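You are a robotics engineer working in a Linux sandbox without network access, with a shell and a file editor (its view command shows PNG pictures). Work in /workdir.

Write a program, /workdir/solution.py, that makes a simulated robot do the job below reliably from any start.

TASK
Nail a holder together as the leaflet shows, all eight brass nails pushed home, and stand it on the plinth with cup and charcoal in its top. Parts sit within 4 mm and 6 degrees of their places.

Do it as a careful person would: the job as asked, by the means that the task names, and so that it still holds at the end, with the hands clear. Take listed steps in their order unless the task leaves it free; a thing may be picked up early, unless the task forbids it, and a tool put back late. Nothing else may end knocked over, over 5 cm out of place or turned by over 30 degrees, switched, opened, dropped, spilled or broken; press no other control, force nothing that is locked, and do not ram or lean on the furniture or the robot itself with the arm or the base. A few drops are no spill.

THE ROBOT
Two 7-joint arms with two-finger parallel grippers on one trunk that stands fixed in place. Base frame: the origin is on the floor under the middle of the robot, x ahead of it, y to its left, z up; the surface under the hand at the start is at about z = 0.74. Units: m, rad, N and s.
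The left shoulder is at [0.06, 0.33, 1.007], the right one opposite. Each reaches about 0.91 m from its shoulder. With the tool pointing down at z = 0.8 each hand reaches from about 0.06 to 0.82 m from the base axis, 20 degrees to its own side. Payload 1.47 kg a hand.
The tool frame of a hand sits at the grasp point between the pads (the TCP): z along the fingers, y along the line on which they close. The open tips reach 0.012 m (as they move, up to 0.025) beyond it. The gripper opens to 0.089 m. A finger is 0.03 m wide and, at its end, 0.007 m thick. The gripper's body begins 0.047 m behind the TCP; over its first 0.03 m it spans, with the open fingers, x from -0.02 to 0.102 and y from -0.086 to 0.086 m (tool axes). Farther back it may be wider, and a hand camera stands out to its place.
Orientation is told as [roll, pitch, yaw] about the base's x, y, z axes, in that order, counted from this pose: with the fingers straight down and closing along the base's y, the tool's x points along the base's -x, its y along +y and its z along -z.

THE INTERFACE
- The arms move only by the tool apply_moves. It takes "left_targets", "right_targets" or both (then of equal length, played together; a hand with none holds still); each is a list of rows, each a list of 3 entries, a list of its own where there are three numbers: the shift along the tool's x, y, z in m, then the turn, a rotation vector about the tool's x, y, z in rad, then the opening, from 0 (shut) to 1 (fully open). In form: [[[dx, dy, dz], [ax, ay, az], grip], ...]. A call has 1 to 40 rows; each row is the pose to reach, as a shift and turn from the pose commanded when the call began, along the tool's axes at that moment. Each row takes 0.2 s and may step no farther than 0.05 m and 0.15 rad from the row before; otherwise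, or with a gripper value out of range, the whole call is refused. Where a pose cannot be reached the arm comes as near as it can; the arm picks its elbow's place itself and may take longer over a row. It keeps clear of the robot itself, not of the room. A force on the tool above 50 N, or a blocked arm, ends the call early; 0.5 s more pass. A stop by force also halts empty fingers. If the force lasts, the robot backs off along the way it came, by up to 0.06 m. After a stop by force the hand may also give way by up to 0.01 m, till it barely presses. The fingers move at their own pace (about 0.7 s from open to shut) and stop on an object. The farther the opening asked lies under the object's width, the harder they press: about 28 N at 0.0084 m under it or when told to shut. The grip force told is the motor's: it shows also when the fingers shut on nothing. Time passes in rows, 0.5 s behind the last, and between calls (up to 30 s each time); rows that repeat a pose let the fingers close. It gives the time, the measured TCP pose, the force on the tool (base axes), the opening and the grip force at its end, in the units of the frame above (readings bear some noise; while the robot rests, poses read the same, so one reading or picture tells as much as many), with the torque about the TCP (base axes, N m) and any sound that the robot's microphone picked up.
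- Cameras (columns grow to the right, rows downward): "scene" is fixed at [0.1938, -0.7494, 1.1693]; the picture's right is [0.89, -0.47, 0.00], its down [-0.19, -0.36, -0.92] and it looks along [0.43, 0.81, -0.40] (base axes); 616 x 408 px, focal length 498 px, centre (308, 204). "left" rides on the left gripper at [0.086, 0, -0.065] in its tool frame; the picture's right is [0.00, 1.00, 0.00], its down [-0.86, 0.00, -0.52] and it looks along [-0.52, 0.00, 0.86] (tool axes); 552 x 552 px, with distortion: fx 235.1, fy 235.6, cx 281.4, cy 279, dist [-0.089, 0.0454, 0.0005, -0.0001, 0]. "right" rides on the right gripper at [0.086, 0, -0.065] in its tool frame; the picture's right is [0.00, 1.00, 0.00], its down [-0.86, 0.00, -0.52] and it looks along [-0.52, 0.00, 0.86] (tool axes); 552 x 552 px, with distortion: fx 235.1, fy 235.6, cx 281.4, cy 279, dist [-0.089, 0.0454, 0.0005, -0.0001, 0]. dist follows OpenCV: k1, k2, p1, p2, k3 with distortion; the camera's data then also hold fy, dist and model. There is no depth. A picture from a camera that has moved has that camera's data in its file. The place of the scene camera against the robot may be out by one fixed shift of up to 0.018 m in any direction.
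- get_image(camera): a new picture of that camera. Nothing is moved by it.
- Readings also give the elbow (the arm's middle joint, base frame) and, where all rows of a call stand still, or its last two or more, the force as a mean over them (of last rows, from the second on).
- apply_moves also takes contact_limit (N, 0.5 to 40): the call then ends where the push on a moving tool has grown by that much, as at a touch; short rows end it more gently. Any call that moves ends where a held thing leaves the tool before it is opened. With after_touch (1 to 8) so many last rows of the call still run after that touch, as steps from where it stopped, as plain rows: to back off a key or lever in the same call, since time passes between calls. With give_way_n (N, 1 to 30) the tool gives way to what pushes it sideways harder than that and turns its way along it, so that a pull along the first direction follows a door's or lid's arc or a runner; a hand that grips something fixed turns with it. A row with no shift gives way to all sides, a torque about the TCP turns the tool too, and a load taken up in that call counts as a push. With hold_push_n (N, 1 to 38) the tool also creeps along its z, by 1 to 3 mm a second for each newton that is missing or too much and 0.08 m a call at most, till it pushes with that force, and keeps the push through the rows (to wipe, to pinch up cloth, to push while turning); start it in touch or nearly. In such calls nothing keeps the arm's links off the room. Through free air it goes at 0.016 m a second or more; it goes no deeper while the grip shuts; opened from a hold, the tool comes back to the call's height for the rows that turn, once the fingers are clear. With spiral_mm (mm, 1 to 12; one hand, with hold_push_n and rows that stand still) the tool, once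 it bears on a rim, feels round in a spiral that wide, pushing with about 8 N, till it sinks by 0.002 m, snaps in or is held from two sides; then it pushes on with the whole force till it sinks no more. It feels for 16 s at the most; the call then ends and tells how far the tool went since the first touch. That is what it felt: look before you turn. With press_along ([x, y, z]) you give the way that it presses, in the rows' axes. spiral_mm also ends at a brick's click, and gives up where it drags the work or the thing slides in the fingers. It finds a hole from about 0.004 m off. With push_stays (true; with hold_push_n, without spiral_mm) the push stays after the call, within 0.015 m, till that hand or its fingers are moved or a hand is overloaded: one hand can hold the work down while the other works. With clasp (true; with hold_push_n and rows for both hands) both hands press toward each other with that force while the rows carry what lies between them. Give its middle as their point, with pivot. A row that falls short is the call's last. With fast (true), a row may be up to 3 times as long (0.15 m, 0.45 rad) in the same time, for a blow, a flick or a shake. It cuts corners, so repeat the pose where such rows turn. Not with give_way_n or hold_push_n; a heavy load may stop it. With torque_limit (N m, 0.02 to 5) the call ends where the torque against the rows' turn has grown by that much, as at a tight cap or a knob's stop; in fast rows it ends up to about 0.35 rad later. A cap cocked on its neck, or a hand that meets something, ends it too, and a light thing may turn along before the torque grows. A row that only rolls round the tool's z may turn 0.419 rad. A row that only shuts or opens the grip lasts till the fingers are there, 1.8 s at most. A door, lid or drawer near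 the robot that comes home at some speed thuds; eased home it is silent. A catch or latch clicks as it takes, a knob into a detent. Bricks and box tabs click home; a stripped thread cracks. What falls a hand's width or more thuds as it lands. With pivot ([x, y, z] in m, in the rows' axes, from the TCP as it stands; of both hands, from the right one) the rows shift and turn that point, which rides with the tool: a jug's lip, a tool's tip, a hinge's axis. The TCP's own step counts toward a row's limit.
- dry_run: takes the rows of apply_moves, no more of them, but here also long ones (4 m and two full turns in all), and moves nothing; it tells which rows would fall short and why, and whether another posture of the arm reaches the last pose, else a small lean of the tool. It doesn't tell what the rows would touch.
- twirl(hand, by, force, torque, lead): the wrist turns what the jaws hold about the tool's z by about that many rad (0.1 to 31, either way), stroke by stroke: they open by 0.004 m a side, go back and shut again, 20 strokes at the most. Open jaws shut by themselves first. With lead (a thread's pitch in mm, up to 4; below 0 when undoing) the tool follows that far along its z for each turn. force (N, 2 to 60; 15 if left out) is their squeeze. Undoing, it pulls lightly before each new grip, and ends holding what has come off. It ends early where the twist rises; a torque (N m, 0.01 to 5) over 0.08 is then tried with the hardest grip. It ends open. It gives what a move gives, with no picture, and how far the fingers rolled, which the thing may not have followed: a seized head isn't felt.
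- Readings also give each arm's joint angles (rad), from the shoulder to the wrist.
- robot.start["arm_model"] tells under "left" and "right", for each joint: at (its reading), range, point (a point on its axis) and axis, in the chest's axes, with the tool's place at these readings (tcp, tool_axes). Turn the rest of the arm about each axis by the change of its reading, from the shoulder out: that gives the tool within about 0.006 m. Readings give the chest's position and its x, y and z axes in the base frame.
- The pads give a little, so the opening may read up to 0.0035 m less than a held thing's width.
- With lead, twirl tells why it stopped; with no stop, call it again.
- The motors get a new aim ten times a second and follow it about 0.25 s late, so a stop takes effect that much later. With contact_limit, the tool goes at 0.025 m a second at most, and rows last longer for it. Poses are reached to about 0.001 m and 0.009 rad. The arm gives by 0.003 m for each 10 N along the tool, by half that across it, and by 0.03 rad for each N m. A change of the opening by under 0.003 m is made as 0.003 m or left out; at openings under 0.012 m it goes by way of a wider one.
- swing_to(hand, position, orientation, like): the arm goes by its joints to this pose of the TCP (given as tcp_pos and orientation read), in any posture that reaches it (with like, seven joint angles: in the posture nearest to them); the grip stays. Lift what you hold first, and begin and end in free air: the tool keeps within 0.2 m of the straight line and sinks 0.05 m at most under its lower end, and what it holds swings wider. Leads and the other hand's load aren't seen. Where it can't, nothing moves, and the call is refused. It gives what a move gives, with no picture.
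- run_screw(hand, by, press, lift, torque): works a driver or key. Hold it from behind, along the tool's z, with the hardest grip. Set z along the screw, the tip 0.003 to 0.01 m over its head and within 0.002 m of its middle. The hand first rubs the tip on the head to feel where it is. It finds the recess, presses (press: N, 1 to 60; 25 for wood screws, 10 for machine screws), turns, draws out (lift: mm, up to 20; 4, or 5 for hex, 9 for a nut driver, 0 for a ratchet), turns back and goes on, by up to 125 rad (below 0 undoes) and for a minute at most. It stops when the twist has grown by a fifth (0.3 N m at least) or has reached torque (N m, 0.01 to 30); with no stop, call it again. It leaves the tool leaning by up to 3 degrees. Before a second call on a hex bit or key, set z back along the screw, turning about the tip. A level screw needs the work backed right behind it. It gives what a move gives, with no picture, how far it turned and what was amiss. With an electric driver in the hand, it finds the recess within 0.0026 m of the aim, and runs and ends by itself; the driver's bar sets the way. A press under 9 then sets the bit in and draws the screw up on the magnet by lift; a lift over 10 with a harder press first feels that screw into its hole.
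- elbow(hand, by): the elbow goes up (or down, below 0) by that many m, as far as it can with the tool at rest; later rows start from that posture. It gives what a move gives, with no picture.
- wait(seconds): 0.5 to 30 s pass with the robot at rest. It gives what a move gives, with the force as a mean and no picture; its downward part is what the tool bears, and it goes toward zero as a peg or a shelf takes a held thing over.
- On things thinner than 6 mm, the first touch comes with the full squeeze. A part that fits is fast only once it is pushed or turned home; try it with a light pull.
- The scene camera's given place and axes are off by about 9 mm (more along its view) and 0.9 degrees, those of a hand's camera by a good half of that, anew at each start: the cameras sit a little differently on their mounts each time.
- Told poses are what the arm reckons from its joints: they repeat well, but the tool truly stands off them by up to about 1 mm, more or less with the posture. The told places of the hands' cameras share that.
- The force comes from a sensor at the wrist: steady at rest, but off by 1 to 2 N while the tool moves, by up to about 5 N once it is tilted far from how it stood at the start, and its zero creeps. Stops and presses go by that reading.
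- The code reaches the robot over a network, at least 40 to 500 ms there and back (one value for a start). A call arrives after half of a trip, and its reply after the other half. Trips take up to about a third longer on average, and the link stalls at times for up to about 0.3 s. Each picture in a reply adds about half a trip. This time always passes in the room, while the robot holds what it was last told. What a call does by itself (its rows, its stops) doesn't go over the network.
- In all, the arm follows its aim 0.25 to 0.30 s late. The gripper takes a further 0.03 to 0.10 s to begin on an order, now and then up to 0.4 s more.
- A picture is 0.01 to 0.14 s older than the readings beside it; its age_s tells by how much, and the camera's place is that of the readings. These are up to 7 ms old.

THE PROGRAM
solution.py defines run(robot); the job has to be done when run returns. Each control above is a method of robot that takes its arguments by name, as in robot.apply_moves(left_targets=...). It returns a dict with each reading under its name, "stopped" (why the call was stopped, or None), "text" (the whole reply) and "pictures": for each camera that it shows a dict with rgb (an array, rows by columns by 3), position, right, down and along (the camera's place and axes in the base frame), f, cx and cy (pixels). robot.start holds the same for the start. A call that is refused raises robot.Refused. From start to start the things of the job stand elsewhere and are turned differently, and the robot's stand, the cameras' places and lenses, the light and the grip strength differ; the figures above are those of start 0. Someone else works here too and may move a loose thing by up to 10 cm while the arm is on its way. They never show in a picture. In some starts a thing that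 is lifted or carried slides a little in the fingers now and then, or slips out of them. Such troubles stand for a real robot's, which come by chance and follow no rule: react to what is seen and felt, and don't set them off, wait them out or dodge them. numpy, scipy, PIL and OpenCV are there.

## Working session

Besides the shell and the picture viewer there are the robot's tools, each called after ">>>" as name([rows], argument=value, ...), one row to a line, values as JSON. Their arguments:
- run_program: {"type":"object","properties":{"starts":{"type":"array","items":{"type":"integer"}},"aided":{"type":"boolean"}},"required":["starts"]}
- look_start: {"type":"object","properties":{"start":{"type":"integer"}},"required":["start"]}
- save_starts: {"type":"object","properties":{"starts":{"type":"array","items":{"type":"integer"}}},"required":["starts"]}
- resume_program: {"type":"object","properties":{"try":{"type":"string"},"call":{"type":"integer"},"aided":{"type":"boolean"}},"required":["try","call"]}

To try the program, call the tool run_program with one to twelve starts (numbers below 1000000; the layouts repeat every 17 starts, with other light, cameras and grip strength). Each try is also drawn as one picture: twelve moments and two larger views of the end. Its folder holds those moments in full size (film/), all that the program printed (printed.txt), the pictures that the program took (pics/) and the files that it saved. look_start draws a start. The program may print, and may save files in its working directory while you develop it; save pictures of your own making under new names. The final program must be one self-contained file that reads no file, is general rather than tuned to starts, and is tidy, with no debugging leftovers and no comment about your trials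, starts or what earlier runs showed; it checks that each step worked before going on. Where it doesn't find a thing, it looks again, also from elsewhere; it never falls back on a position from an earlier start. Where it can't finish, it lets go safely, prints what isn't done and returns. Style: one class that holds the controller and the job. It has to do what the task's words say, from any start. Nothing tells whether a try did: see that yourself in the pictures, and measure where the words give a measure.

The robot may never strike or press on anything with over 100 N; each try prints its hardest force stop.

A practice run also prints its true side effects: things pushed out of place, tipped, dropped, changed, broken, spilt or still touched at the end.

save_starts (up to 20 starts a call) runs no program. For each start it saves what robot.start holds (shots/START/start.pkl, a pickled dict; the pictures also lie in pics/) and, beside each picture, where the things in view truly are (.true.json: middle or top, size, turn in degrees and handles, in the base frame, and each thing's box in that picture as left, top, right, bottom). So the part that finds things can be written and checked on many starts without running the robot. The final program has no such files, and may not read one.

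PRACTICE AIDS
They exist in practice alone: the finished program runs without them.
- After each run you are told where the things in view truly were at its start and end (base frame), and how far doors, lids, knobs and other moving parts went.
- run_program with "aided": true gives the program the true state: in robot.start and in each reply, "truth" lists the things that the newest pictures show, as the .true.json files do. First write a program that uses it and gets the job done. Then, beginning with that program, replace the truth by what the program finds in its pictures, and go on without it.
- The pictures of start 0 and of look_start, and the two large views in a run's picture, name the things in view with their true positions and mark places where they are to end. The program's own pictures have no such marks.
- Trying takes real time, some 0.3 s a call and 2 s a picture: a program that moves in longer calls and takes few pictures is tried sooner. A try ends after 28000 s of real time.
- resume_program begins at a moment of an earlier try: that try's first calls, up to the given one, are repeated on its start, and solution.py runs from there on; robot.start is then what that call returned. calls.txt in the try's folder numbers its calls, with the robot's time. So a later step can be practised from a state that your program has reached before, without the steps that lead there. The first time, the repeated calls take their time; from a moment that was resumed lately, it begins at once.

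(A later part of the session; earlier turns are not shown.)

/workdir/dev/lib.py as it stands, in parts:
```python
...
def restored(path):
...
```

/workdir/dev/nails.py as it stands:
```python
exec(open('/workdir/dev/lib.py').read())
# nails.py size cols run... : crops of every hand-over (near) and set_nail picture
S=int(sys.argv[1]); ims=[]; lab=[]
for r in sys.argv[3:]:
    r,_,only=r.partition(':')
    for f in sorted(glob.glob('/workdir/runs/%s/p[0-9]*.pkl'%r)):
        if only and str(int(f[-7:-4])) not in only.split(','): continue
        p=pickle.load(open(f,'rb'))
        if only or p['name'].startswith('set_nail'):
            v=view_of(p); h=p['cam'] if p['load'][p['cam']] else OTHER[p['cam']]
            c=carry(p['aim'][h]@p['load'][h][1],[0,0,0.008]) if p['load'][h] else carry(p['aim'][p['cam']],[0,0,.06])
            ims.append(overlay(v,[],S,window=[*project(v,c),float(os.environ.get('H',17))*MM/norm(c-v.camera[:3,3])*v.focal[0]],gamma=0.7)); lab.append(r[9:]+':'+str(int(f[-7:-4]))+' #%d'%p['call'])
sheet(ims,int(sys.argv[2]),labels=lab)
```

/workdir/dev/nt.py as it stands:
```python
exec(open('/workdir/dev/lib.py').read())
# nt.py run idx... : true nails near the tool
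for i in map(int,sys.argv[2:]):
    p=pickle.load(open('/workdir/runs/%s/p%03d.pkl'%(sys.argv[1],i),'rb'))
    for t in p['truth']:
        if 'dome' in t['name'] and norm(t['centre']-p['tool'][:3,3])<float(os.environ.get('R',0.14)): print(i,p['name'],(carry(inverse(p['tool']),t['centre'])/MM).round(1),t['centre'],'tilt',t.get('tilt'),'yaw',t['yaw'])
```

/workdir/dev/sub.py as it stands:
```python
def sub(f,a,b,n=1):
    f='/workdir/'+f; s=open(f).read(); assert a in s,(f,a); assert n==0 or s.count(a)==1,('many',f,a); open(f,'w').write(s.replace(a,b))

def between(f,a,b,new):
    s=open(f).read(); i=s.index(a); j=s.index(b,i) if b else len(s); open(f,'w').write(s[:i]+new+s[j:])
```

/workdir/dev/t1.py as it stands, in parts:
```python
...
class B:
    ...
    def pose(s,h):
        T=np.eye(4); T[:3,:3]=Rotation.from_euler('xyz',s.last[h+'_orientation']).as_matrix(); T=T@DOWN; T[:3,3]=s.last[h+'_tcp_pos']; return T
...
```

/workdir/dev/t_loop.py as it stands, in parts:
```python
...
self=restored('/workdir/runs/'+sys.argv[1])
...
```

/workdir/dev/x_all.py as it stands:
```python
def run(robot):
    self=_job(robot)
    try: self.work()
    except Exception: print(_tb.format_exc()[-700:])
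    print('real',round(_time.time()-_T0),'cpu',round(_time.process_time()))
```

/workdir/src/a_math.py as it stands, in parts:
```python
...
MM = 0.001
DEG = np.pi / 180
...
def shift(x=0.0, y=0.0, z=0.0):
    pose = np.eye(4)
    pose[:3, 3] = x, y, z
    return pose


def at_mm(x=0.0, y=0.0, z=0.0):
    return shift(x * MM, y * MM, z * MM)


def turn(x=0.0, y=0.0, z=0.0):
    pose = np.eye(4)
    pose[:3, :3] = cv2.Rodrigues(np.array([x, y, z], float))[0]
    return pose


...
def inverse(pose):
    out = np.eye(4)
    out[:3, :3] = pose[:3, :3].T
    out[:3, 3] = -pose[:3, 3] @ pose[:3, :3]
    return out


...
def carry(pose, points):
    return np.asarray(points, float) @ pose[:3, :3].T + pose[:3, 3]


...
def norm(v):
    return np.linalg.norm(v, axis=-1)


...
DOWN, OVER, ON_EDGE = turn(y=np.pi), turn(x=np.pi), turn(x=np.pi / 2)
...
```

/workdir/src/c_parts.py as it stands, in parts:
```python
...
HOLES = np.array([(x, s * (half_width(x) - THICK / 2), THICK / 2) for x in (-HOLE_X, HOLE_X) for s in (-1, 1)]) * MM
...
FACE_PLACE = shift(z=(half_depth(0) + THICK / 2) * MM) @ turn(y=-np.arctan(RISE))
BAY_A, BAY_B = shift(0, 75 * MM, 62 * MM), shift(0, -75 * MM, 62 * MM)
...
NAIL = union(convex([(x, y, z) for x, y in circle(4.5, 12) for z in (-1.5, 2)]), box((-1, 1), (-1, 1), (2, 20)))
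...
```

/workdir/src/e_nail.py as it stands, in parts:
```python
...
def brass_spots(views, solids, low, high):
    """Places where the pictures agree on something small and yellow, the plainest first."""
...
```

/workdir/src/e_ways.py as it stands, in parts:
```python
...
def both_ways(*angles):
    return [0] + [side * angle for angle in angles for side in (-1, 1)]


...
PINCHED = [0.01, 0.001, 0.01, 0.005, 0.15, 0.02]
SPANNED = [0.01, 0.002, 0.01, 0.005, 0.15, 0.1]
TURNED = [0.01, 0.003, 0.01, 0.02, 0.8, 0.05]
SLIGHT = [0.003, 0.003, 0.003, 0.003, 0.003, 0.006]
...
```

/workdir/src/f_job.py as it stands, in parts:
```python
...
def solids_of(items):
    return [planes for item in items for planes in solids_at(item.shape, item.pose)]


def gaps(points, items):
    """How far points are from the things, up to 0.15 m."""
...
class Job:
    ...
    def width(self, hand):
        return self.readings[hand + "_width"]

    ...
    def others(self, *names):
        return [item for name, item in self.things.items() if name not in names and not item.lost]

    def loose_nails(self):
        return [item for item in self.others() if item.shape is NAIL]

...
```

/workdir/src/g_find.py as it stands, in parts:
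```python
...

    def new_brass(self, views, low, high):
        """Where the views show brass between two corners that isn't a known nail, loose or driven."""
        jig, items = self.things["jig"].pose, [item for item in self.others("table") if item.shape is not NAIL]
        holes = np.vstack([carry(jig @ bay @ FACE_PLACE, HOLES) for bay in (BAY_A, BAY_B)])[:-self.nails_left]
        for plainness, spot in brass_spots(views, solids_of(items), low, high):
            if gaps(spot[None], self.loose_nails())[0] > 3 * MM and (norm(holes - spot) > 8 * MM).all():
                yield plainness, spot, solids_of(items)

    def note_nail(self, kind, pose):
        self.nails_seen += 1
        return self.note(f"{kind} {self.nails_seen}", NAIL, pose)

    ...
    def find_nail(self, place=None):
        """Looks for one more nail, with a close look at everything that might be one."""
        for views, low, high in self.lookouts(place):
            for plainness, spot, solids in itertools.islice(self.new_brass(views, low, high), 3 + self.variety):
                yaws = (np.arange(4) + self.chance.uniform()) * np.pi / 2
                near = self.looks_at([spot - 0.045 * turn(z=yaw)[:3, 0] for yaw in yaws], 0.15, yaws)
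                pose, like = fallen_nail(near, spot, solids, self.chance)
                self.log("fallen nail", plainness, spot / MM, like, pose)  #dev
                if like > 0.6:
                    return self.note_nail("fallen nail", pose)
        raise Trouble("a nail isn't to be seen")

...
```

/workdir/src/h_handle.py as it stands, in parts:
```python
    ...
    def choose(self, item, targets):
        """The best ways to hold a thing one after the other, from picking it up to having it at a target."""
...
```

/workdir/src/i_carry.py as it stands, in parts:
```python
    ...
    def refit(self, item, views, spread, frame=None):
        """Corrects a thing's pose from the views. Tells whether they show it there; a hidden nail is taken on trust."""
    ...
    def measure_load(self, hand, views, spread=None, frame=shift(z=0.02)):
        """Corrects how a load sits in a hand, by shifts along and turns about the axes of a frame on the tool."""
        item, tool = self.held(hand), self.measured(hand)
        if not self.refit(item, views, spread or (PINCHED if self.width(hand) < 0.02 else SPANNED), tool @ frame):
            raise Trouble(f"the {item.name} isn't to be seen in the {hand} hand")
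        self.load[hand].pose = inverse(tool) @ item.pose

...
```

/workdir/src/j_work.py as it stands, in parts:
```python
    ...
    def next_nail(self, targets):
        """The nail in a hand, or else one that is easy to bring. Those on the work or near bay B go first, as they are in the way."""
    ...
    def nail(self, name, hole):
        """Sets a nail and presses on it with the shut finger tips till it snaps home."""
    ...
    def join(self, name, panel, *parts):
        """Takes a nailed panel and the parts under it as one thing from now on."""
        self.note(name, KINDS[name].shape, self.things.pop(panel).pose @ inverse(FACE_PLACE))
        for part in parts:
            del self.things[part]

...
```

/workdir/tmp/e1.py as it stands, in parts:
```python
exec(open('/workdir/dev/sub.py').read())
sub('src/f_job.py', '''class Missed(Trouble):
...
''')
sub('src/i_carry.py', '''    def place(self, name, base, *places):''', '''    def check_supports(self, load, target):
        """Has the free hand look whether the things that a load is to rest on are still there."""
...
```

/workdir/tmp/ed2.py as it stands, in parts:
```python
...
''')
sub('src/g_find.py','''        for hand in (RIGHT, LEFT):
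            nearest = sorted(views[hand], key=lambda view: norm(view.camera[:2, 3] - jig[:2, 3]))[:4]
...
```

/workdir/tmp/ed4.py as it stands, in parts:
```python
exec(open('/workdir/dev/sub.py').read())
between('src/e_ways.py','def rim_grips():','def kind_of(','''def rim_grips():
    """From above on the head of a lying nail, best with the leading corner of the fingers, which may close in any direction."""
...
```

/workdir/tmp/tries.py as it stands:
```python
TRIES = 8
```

```bash
cd /workdir && cat > tmp/e.py <<'EOF'
exec(open('/workdir/dev/sub.py').read())
sub('src/i_carry.py','''        if not self.refit(item, views, spread or (PINCHED if self.width(hand) < 0.02 else SPANNED), tool @ frame):''','''        usual = PINCHED if self.width(hand) < 0.02 else SPANNED if item.size > 0.07 or self.variety else SUNK
        if not self.refit(item, views, spread or usual, tool @ frame):''')
sub('src/e_ways.py','''TURNED = [''','''SUNK = [0.0003, 0.002, 0.01, 0.005, 0.15, 0.1]
TURNED = [''')
EOF
python3 tmp/e.py; dev/L 029_start53 615 630 200; dev/L 029_start56 590 604 200; dev/L 029_start56 552 561 200;  dev/L 029_start63 668 677 200;  dev/L 029_start70 688 697 200
```

```text
#615 1448s move l <[654.8 93.1 871] [-0.2 0.1 -139.9]> e [0 0.1 -0.1] F [0 0.1 0.2] w 88.5 0
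#616 1448s pic 150 l look<looks_at
#617 1449s move l <[642.4 98.1 886.5] [-0.2 0.1 -139.9]> e [-0.7 0.4 -0.1] F [0.2 0.1 -0.3] w 88.5 0
#618 1451s swing l <[628.6 119.6 871.4] [0.1 0.1 -79.5]> e [-0.6 0 0.3] F [0.3 0.1 0.1] w 88.5 0 q [0.4 0.5 -0 1.6 0 1 2.1]
#619 1451s pic 151 l look<looks_at
#619 1451s fallen nail 0.2261 [632.222 103.388 744.5] 0.9034 <[632.5 103.7 744.5] [118.6 90 0]>
#619 1451s fetch fallen nail 11 right 4.5 g21 left 0.0 g1
#620 1462s swing l <[419.5 300 960.4] [0 -0.2 -90.1]> e [-0.5 0 0.4] F [0.5 0.3 -0.2] w 88.5 0 q [0.1 -0.4 -0 2.4 0 1.1 1.7]
#621 1464s swing r <[606.5 -31.6 825.5] [-0.1 40 -106.6]> e [0.1 0.4 0.3] F [0.9 0.7 -1.1] w 88.7 0.1 q [-0.2 0.6 0.7 2 0.7 0.3 -1.6]
#622 1465s move r <[623.7 -22.8 819.1] [0 40 -106.5]> e [0.4 -0 -0.5] F [1.1 0.4 -0.9] w 88.7 0
#623 1465s pic 152 r take<fetch
#623 1465s refit fallen nail 11 0.8963 <[636.7 18.2 742.4] [0.1 -0 71.2]> by [0.9738 -0.474 0.3984] [0.0354 0.0513 -2.0545] True
#624 1467s move r <[623.8 -23.3 820.2] [0.1 40 -108.6]> e [-0.2 -0.1 0.2] F [0.7 0.7 -1.3] w 14.5 0
#625 1471s move r <[634.3 10 774.2] [0.1 40 -108.7]> e [0.1 -0.7 -0.2] F [0.9 0.6 -1.3] w 14.5 0
#626 1472s move r <[634.3 10 774.2] [0.1 40 -108.7]> e [0.1 -0.7 -0.2] F [0.9 0.6 -1.3] w 2 23.6
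#627 1474s move r <[629.6 -1.6 791.6] [0.1 40 -108.6]> e [3.6 12.1 -16.9] F [0.9 1 -0.8] w 0 23.2 stopped in row 2 (right hand): the held thing left the tool
#627 1474s TROUBLE the fallen nail 11 slipped out of the right hand 
#627 1474s === STATE 627 trouble
#628 1475s move r <[623.5 -20.1 814.5] [0.1 40 -108.7]> e [-0.3 -0.2 -0.1] F [0.7 0.8 -1.1] w 0 22.8
#629 1478s swing r <[419.7 -300.1 959.7] [-0 0.2 -134.9]> e [-0.3 -0.1 -0.3] F [-0.2 0.6 -0.2] w 0 22.2 q [-0 -0.4 0.1 2.4 0 1.1 -0.7]
#590 1298s move l <[389.5 -84.7 806.4] [0 -0.2 90.7]> e [0.4 0.5 -0.7] F [-0.1 -0.3 0] w 8.8 23.2
#591 1301s move r <[400.2 -450.4 990.1] [0.1 0.1 -44.9]> e [0.2 -0.4 0.1] F [0.6 -0.2 0] w 13.7 0.1
#592 1306s swing l <[417.1 -60 885] [-26.3 38.9 43.9]> e [0.3 -0.2 -0.4] F [-0.2 -0.7 0.7] w 8.8 23.6 q [-0.1 0.2 0.7 2.3 1.1 0.6 -2.5]
#593 1309s swing r <[475 -144.8 934.8] [44.8 8 0.1]> e [0.1 0.5 0.1] F [0.2 -2.1 -0.4] w 13.7 0 q [1.8 -1.1 -1.5 2.3 -0.4 0.9 -2.6]
#594 1309s pic 89 r hand_over<fetch
#595 1312s move r <[397.6 -124.6 924.5] [44.8 7.8 -0]> e [-0.1 -0.4 0.4] F [0.1 -2 -0.6] w 13.7 0
#596 1312s pic 90 r hand_over<fetch
#596 1312s refit fallen nail 10 0.8831 <[407.1 -82.7 880.3] [46.4 -14.8 -22.8]> by [0.5687 -0.4804 2.5969] [0.3013 7.7903 -0.0008] True
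#597 1314s move r <[405.1 -127.6 925.9] [46.1 13.6 5.5]> e [-0.1 -0.4 0.3] F [0.4 -1.6 -0.6] w 13.7 0.1
#598 1317s move r <[398.3 -107.2 905.8] [46 13.6 5.5]> e [-0.2 -0.3 -0.2] F [0.1 -1.8 -0.5] w 13.7 0
#599 1318s move r <[398.6 -107.1 906.1] [46 13.6 5.8]> e [0.1 -0.2 0.1] F [0 -1.5 -0.4] w 1.7 20.5
#600 1320s move l <[416.9 -59.7 885.2] [-26.3 38.9 43.9]> e [0.1 0.1 -0.2] F [-0.6 -0.8 0.7] w 15.5 0
#601 1322s move l <[423.6 -10 934.6] [-26.3 38.9 44]> e [-0.2 0.3 0.2] F [-0.9 -0.7 0.4] w 15.5 0
#602 1326s move l <[423.6 -10.5 934.5] [-26.3 38.9 43.9]> e [-0.2 -0.2 0.1] F [-0.7 -0.7 0.3] w 15.5 0 heard: thud stopped in row 1 (right hand): the held thing left the tool
#602 1326s TROUBLE the fallen nail 10 slipped out of the right hand 
#602 1326s === STATE 602 trouble
#603 1327s move r <[400.9 -114.9 924.9] [45.9 13.5 5.7]> e [-0.1 -0.4 0.6] F [0.3 -1.9 -0.7] w 0 19.5
#604 1331s swing l <[419.6 299.9 960.4] [-0.1 -0.1 134.9]> e [-0.4 -0.1 0.4] F [0.3 -0.3 0.1] w 15.5 0.2 q [-0.1 -0.4 0.1 2.4 0.1 1.1 -0.8]
#552 1190s swing l <[435.1 76 918.4] [-0 -0.1 -81.7]> e [-0.4 0.2 -0.1] F [0.1 0.1 0.1] w 88.4 0.1 q [1.3 0 -0.7 2.2 0 1 2.3]
#553 1190s pic 77 l look<looks_at
#553 1190s fallen nail 0.2813 [435.824 73.7408 839.8] 0.6171 <[432.5 79.4 837.3] [0 0 -1.8]>
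#553 1190s fetch fallen nail 9 right 1.2 g19 left 0.0 g1
#554 1210s swing l <[399.4 449.4 990.2] [-0.2 -0.1 -45]> e [-0.6 -0.6 0.2] F [-0.4 -0.2 -0.3] w 88.4 0.1 q [-0.2 -0.4 -0.2 2.4 -0.1 1.2 2.1]
#555 1214s swing r <[432.1 80.4 913.7] [0 -20 -121.9]> e [0 1.7 0.3] F [1 0.8 0.1] w 88.4 0.1 q [0.8 0.6 0.1 1.3 -0.1 1.6 -0.1]
#556 1214s pic 78 r take<fetch
#556 1214s refit fallen nail 9 0.6986 <[435.2 80.3 837.4] [0 -0 56.3]> by [2.6559 0.9502 0.1028] [0.0405 -0.0168 -1.8278] True
#557 1216s move r <[434.6 79.8 913.7] [0.1 -19.8 -123.5]> e [-0.1 0.2 0.2] F [1.5 0.8 -0.1] w 14.5 0
#558 1220s move r <[434.6 79.9 873.2] [0.1 -19.9 -123.5]> e [-0.1 0.3 -0.3] F [1.2 0.5 -0.1] w 14.5 0
#559 1221s move r <[434.7 80 873.5] [0.1 -19.8 -123.5]> e [0 0.4 -0] F [1.2 0.5 -0.1] w 0 17.6
#560 1222s move r <[434.7 80 873.5] [0.1 -19.8 -123.5]> e [0 0.4 -0] F [1.2 0.5 -0.1] w 14.1 0.1
#560 1222s TROUBLE the right hand missed the fallen nail 9 
#560 1222s === STATE 560 trouble
#561 1224s move r <[436 82.7 892.8] [0.1 -19.8 -123.5]> e [-0.6 0.2 -0.4] F [1.3 0.7 -0.2] w 14.1 0.1
#668 1465s pic 164 r look<looks_at
#669 1468s swing r <[730.1 -217.6 824.1] [0 -0 -1.4]> e [0.6 0.3 0.9] F [1.5 -0.4 -0.3] w 88.3 0.1 q [-0.2 1 0.7 1.1 -0.6 1.2 -2.7]
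#670 1468s pic 165 r look<looks_at
#670 1468s fallen nail 0.2733 [731.635 -217.958 744.5] 0.843 <[731.7 -217.5 742] [-0 0 0]>
#670 1468s fetch fallen nail 17 right 1.0 g17 left 1.7 g4
#671 1481s swing r <[731.5 -216.7 818.1] [0.1 20 -90.1]> e [-0.2 0 -0] F [1.3 -0.3 -0.4] w 88.3 0.1 q [-0.1 0.9 0.2 1.2 0.2 1 -1.6]
#672 1481s pic 166 r take<fetch
#672 1481s refit fallen nail 17 0.9462 <[732 -218.2 741.9] [-0 -0 91]> by [0.2649 -0.6885 -0.1214] [0.0043 -0.0349 1.0027] True
#673 1483s move r <[732.2 -217.4 818.5] [0 19.9 -89]> e [0.3 -0 0.5] F [1.8 -0.3 -0.4] w 14 0.1
#674 1486s move r <[732 -217.4 778.3] [0 19.9 -89]> e [0.1 -0 0.3] F [1.7 -0.4 -0.5] w 14 0
#675 1488s move r <[731.9 -217.2 778.3] [0 19.9 -89]> e [-0 0.2 0.3] F [1.7 -0.5 -0.5] w 0 22.3
#676 1489s move r <[731.9 -217.2 778.3] [0 19.9 -89]> e [-0 0.2 0.3] F [1.8 -0.5 -0.4] w 14 0
#676 1489s TROUBLE the right hand missed the fallen nail 17 
#676 1489s === STATE 676 trouble
#677 1490s move r <[731.6 -217.1 812.8] [0 19.9 -89]> e [-0.3 0.3 -0.2] F [1.4 -0.6 -0.3] w 14 0
#688 1571s move r <[380.5 -355.8 894.4] [64.8 -67.7 2]> e [-0.5 0.3 -0.1] F [1.4 1.2 -1.5] w 88.4 0
#689 1573s swing l <[329.9 580.6 1010.2] [-0.1 -0 -45.2]> e [-0.1 0.6 0.2] F [0.6 -0.4 -0.2] w 88.8 0 q [-0.6 -0.4 -0.1 2.3 -0 1.2 1.6]
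#690 1576s swing r <[454.6 45 938.2] [-15.9 -18.8 175.4]> e [0.2 0.1 -0.3] F [1.5 0.2 -1.2] w 88.4 0.1 q [0.5 0.3 0.1 1.7 0.4 1.2 0.6]
#691 1578s swing r <[483.6 279 913.1] [-0.1 19.6 -120.2]> e [0.1 0.2 0.8] F [1.7 -0.2 -1] w 88.4 0.1 q [0.9 0.8 0.1 1.2 -0 0.8 -0.1]
#692 1578s pic 159 r take<fetch
#692 1578s refit fallen nail 20 0.7841 <[482.7 278.8 835.4] [-0 -0 57.8]> by [-0.4116 0.6718 -0.7825] [-0.0014 -0.0152 -2.0245] True
#693 1579s move r <[483.1 279.6 911.7] [0.1 19.9 -122.4]> e [-0 0.1 0.2] F [1.3 -0.1 -1.4] w 14.4 0.1
#694 1582s move r <[483.1 279.5 870.7] [0.1 19.9 -122.4]> e [-0 0 -0.8] F [1.6 -0.3 -1] w 14.4 0
#695 1583s move r <[483.2 279.4 871.8] [0.1 19.9 -122.4]> e [0.1 -0.1 0.3] F [1.6 -0.3 -1.1] w 0 22.8
#696 1584s move r <[483.2 279.4 871.8] [0.1 19.9 -122.4]> e [0.1 -0.1 0.3] F [1.5 -0.4 -1] w 14 0.1
#696 1584s TROUBLE the right hand missed the fallen nail 20 
#696 1584s === STATE 696 trouble
#697 1585s move r <[482.8 279.2 891.7] [0.1 20 -122.4]> e [-0.3 -0.3 0.2] F [1.4 -0.2 -1] w 14 0
```

```bash
cd /workdir && python3 dev/nt.py 029_start63 165 166 167 168 169; python3 dev/nt.py 029_start56 77 78 79 80;  python3 dev/nt.py 029_start70 158 159 160 161; grep -H "fetch fallen nail [0-9]* [a-z]* [0-9.]* g\(1[4-9]\|2[01]\) " runs/02[5-9]*/log.txt | cut -c1-120; dev/G 029_start63 677 740 200 | grep -v "  press "; H=30 python3 dev/nails.py 400 3 029_start63:165,166 029_start56:78 029_start70:159 029_start53:152
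```

```text
165 look<looks_at [-5.5  3.3 72.8] [0.735, -0.215, 0.75] tilt 146 yaw -165.0
166 take<fetch [-21.4   3.6  64.9] [0.735, -0.215, 0.75] tilt 146 yaw -165.0
77 look<looks_at [ 2.5 -1.1 90.5] [0.434, 0.078, 0.828] tilt 4 yaw 107.0
77 look<looks_at [-63.8 -10.7  90.5] [0.434, 0.011, 0.828] tilt 4 yaw -71.0
78 take<fetch [28.5  2.5 80.4] [0.434, 0.078, 0.828] tilt 4 yaw 107.0
78 take<fetch [-25.   37.9  99.8] [0.434, 0.011, 0.828] tilt 4 yaw -71.0
79 look<looks_at [-47.8  -5.5  95.3] [0.434, 0.078, 0.828] tilt 4 yaw 107.0
79 look<looks_at [-67.3  58.3 101.8] [0.434, 0.011, 0.828] tilt 4 yaw -71.0
158 look<looks_at [26.3 34.1 89.1] [0.483, 0.279, 0.828] tilt 4 yaw -108.0
158 look<looks_at [-33.7   2.1  89.2] [0.483, 0.211, 0.828] tilt 4 yaw -105.0
159 take<fetch [-28.6  -0.5  79.8] [0.483, 0.279, 0.828] tilt 4 yaw -108.0
159 take<fetch [-84.1  33.6  60. ] [0.483, 0.211, 0.828] tilt 4 yaw -105.0
160 look<looks_at [-31.8 -75.9 106.1] [0.483, 0.279, 0.828] tilt 4 yaw -108.0
160 look<looks_at [-61.   46.3  99.9] [0.583, 0.203, 0.834] tilt 4 yaw 109.0
161 look<looks_at [ 68.1  61.1 104.9] [0.483, 0.279, 0.828] tilt 4 yaw -108.0
runs/028_start31/log.txt:#700 1403s fetch fallen nail 10 left 1.3 g18 right 0.4 g0
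runs/028_start32/log.txt:#697 1308s fetch fallen nail 10 right 1.0 g14 left 0.1 g1
runs/028_start36/log.txt:#456 1028s fetch fallen nail 9 right 2.8 g21 left 0.2 g1
runs/028_start38/log.txt:#481 1031s fetch fallen nail 9 right 1.0 g14 left 0.0 g0
runs/028_start38/log.txt:#630 1338s fetch fallen nail 10 left 10.3 g21 right 0.0 g0
runs/028_start38/log.txt:#709 1548s fetch fallen nail 12 left 10.3 g20 right 0.0 g0
runs/028_start38/log.txt:#709 1548s fetch fallen nail 12 left 10.3 g20 right 0.0 g0
runs/028_start38/log.txt:#709 1548s fetch fallen nail 12 left 10.3 g20 right 0.0 g1
runs/028_start39/log.txt:#743 1576s fetch fallen nail 15 right 7.2 g21 left 0.1 g0
runs/028_start39/log.txt:#774 1641s fetch fallen nail 16 right 6.0 g21 left 0.1 g0
runs/029_start46/log.txt:#1030 2169s fetch fallen nail 21 right 0.0 g16 left 4.1 g9
runs/029_start47/log.txt:#365 768s fetch fallen nail 9 right 1.8 g14 left 0.0 g0
runs/029_start53/log.txt:#619 1451s fetch fallen nail 11 right 4.5 g21 left 0.0 g1
runs/029_start56/log.txt:#553 1190s fetch fallen nail 9 right 1.2 g19 left 0.0 g1
runs/029_start63/log.txt:#670 1468s fetch fallen nail 17 right 1.0 g17 left 1.7 g4
runs/029_start70/log.txt:#687 1557s fetch fallen nail 20 right 2.6 g17 left 0.1 g0
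#696 1517s fallen nail 0.19 [737.46 -214.19 744.5] 0.89 <[735.6 -215.1 744.5] [-34.7 90 0]>
#696 1517s fetch nail 3 left 2.0 g30 right 1.0 g23 left 1.7 g4
#700 1537s refit nail 3 0.95 <[597.8 44.4 744] [90 0 159.1]> by[1.59 1.40 -0.47] [0.01 -0.00 0.57] True
#712 1562s refit nail 3 0.89 <[547.8 100.1 831.7] [48.4 17.3 16.1]> by[-1.86 0.33 0.07] [0.37 1.78 0.03] True
#724 1584s refit nail 3 0.93 <[645.8 -257.5 890.2] [136.3 75.5 43]> by[0.93 1.43 -2.87] [0 -0 0] True
#733 1598s refit keyhole panel 1 0.84 <[733.7 246.1 834.4] [-0.2 -3.5 0]> by[0.27 0.28 0.26] [-0.42 -0.04 -0.12] 3
#733 1598s refit nail 3 0.79 <[781.2 280.7 870.3] [176.7 0 90.1]> by[-0.22 0.30 0.00] [-0.34 -0 -0] True
#737 1606s refit keyhole panel 1 0.84 <[733.9 246.1 834.6] [-0.1 -3.4 -0.1]> by[0.19 -0.00 0.13] [0.06 0.09 -0.14] 3
#737 1606s hole [-1.09 -0.30 -0.06] 0.28
#737 1606s refit nail 3 0.77 <[781.2 287.6 868.9] [176.5 -0.7 90.2]> by[-0.18 -0.12 -0.00] [0.28 -0 -0] True
#737 1606s in hand <[0.1 0.2 21.6] [8 -0.1 -90]> nominal <[0.6 0 20.6] [8 0 -90]>
#739 1611s peck [-0.13 0.28 -0.39]
```

View /workdir/tmp/m.png

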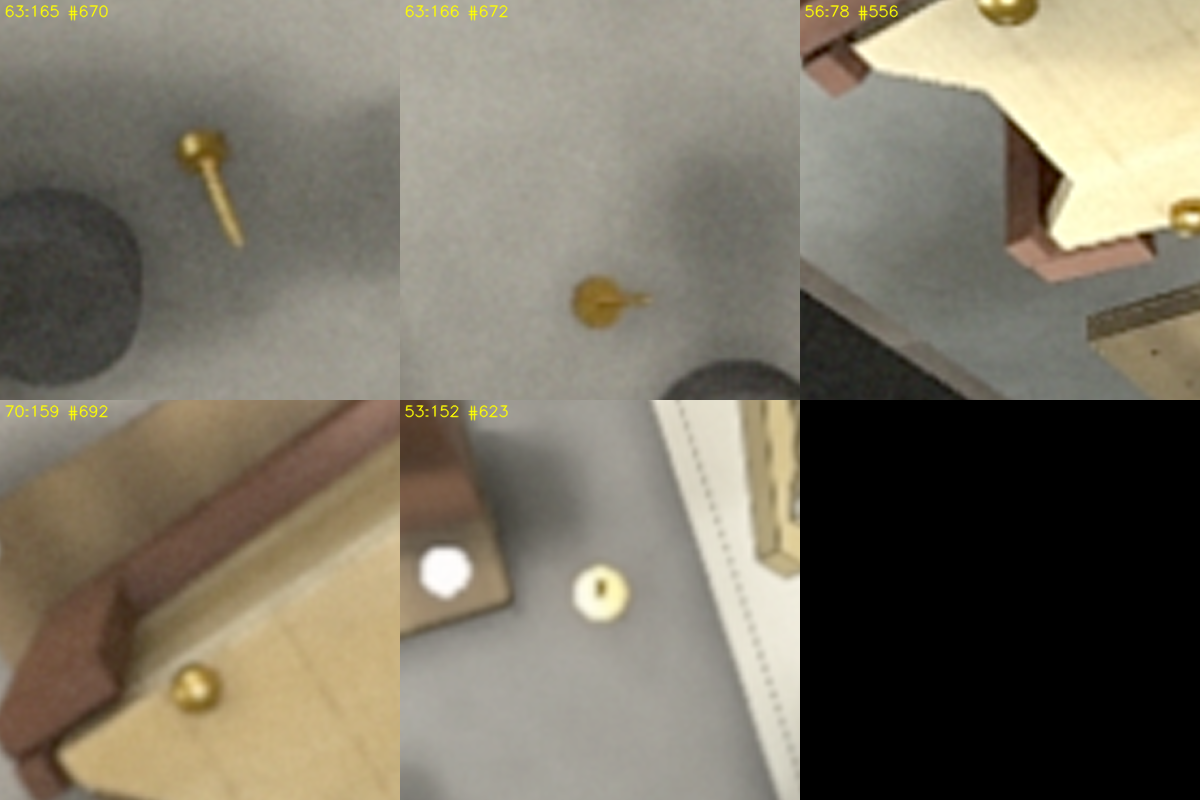

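```bash
cd /workdir && cat > tmp/e.py <<'EOF'
exec(open('/workdir/dev/sub.py').read())
between('src/g_find.py','    def new_brass(','    def note_nail(','''    def is_new(self, point):
        """Whether a point is off the known nails, loose or driven."""
        holes = np.vstack([carry(self.things["jig"].pose @ bay @ FACE_PLACE, HOLES) for bay in (BAY_A, BAY_B)])
        return gaps(point[None], self.loose_nails())[0] > 3 * MM and (norm(holes[:-self.nails_left] - point) > 8 * MM).all()

    def new_brass(self, views, low, high):
        """Where the views show brass between two corners that isn't a known nail."""
        solids = solids_of([item for item in self.others("table") if item.shape is not NAIL])
        for plainness, spot in brass_spots(views, solids, low, high):
            if self.is_new(spot):
                yield plainness, spot, solids

''')
sub('src/g_find.py','if like > 0.6:','if like > 0.6 and self.is_new(pose[:3, 3]):')
EOF
python3 tmp/e.py; dev/G 029_start70 631 800 200 | grep -v "  press \|push?\|pinch?\|refit"; dev/G 029_start56 510 600 200 | grep -v "  press \|push?\|pinch?\|refit"
```

```text
#631 1440s TROUBLE the left hand met something 
#659 1482s fallen nail 0.19 [634.13 101.02 744.5] 0.91 <[633.4 103.1 744.5] [116.9 90 0]>
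#666 1526s TROUBLE the left hand met something 
#687 1557s fallen nail 0.20 [489.49 276.73 838.69] 0.60 <[483.1 278.1 836.2] [0 0 -0.2]>
#687 1557s fetch fallen nail 20 right 2.6 g17 left 0.1 g0
#696 1584s TROUBLE the right hand missed the fallen nail 20 
#722 1616s fallen nail 0.16 [633.69 102.79 744.5] 0.91 <[633.1 103.4 744.5] [116.4 90 0]>
#722 1616s fetch nail 1 right 0.0 g14 left 0.1 g0
#752 1673s hole [-0.64 0.44 -0.04] 0.22
#752 1673s in hand <[-0.6 0.5 22.4] [0 0.3 -90]> nominal <[0 0 20.6] [0 0 -90]>
#754 1678s peck [0.07 -0.14 -0.79]
#767 1693s pushed to [0.21 0.22 16.43] [1 -0.7 1]
#779 1711s pressed to 4.98 [0.2 -0.7 0.9] True
#780 1712s === STEP 
#780 1712s === STEP turn it over into bay B
#780 1712s fetch trough left 0.0 g1 right 0.1 g56
#515 1085s pressed to 3.37 [-0.9 0.7 2.6] True
#516 1086s === STEP push nail 4 home in keyhole panel 2
#516 1086s aside nail 7 right 14.63 114
#553 1190s fallen nail 0.28 [435.82 73.74 839.8] 0.61 <[432.5 79.4 837.3] [0 0 -1.8]>
#553 1190s fetch fallen nail 9 right 1.2 g19 left 0.0 g1
#560 1222s TROUBLE the right hand missed the fallen nail 9 
#582 1262s fallen nail 0.23 [389.65 -98.67 744.5] 0.94 <[389.9 -97.9 744.5] [89.5 90 0]>
#582 1262s fetch fallen nail 10 left 2.3 g25 right 1.0 g22 left 0.0 g0
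```

```bash
cd /workdir && python3 dev/build.py dev/x_all.py tmp/tries.py && cat > dev/t_next.py <<'EOF'
exec(open('/workdir/dev/lib.py').read())
for r in sys.argv[1:]:
    f=sorted(glob.glob('/workdir/runs/%s/state*'%r))
    for g in f:
        self=restored(g)
        if getattr(self,'done',0)==4: break
    self.variety=0; out=[]; t0=time.time()
    for k in range(8):
        hole=HOLES[k%4]; mouth = self.things['jig'].pose@(BAY_A,BAY_B)[k//4]@FACE_PLACE @ shift(*hole) @ OVER
        targets = [(abs(yaw) / 40, mouth @ turn(z=(side + yaw) * DEG) @ at_mm(z=-10)) for side in (-90, 90) for yaw in both_ways(15, 30)]
        if not self.loose_nails(): break
        n=self.next_nail(targets); c=self.choose(n,targets)
        out.append('%s %s'%((carry(inverse(self.things['jig'].pose),n.pose[:3,3])[:2]/MM).round(),''.join(w.hand[0] for w in c) if c else 'X'))
        del self.things[n.name]
    print(r,*out,round(time.time()-t0))
EOF
dev/T dev/t_next.py 029_start53 029_start46 029_start56 -- 029_start50 029_start47 029_start59
```

```text
built 2303
unused: []
unknown attrs: []
029_start53 [100. -67.] X [  67. -157.] X [-146.  -93.] rl [ -57. -308.] rl [-182. -146.] rl [-119. -426.] rl [ -11. -442.] rl [  19. -328.] rl 61
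029_start46 [ -82. -180.] lrl [-180. -196.] rl [  87. -155.] X [-137. -127.] lrl [-165.  -89.] rl [ -98. -413.] rl [-158.  -39.] lrl [-123.   31.] lrl 65
029_start56 [-188. -101.] rl [ 147. -312.] rl [-147. -147.] rl [-150. -201.] rl [-106. -235.] lr [-184. -235.] rl [-208.   14.] lr [-119. -444.] X 112
029_start50 [   7. -163.] X [   4. -220.] rl [  -5. -262.] rl [-200. -198.] rl [-205. -336.] rl [ -26. -351.] rl [-151.  128.] lr [-164.  -64.] rl 39
029_start47 [ -71. -163.] rl [-138.  -62.] rl [-203. -383.] rl [  70. -460.] rl [-143. -179.] lrl [ -42. -304.] lrl [-177. -283.] lrl [ 196. -313.] X 66
029_start59 [  53. -166.] lrl [-193. -311.] rl [  -1. -379.] rl [-184. -362.] rl [-183.  -34.] lr [-175.  -87.] rl [  88. -273.] rl [-120.  -72.] X 62
```

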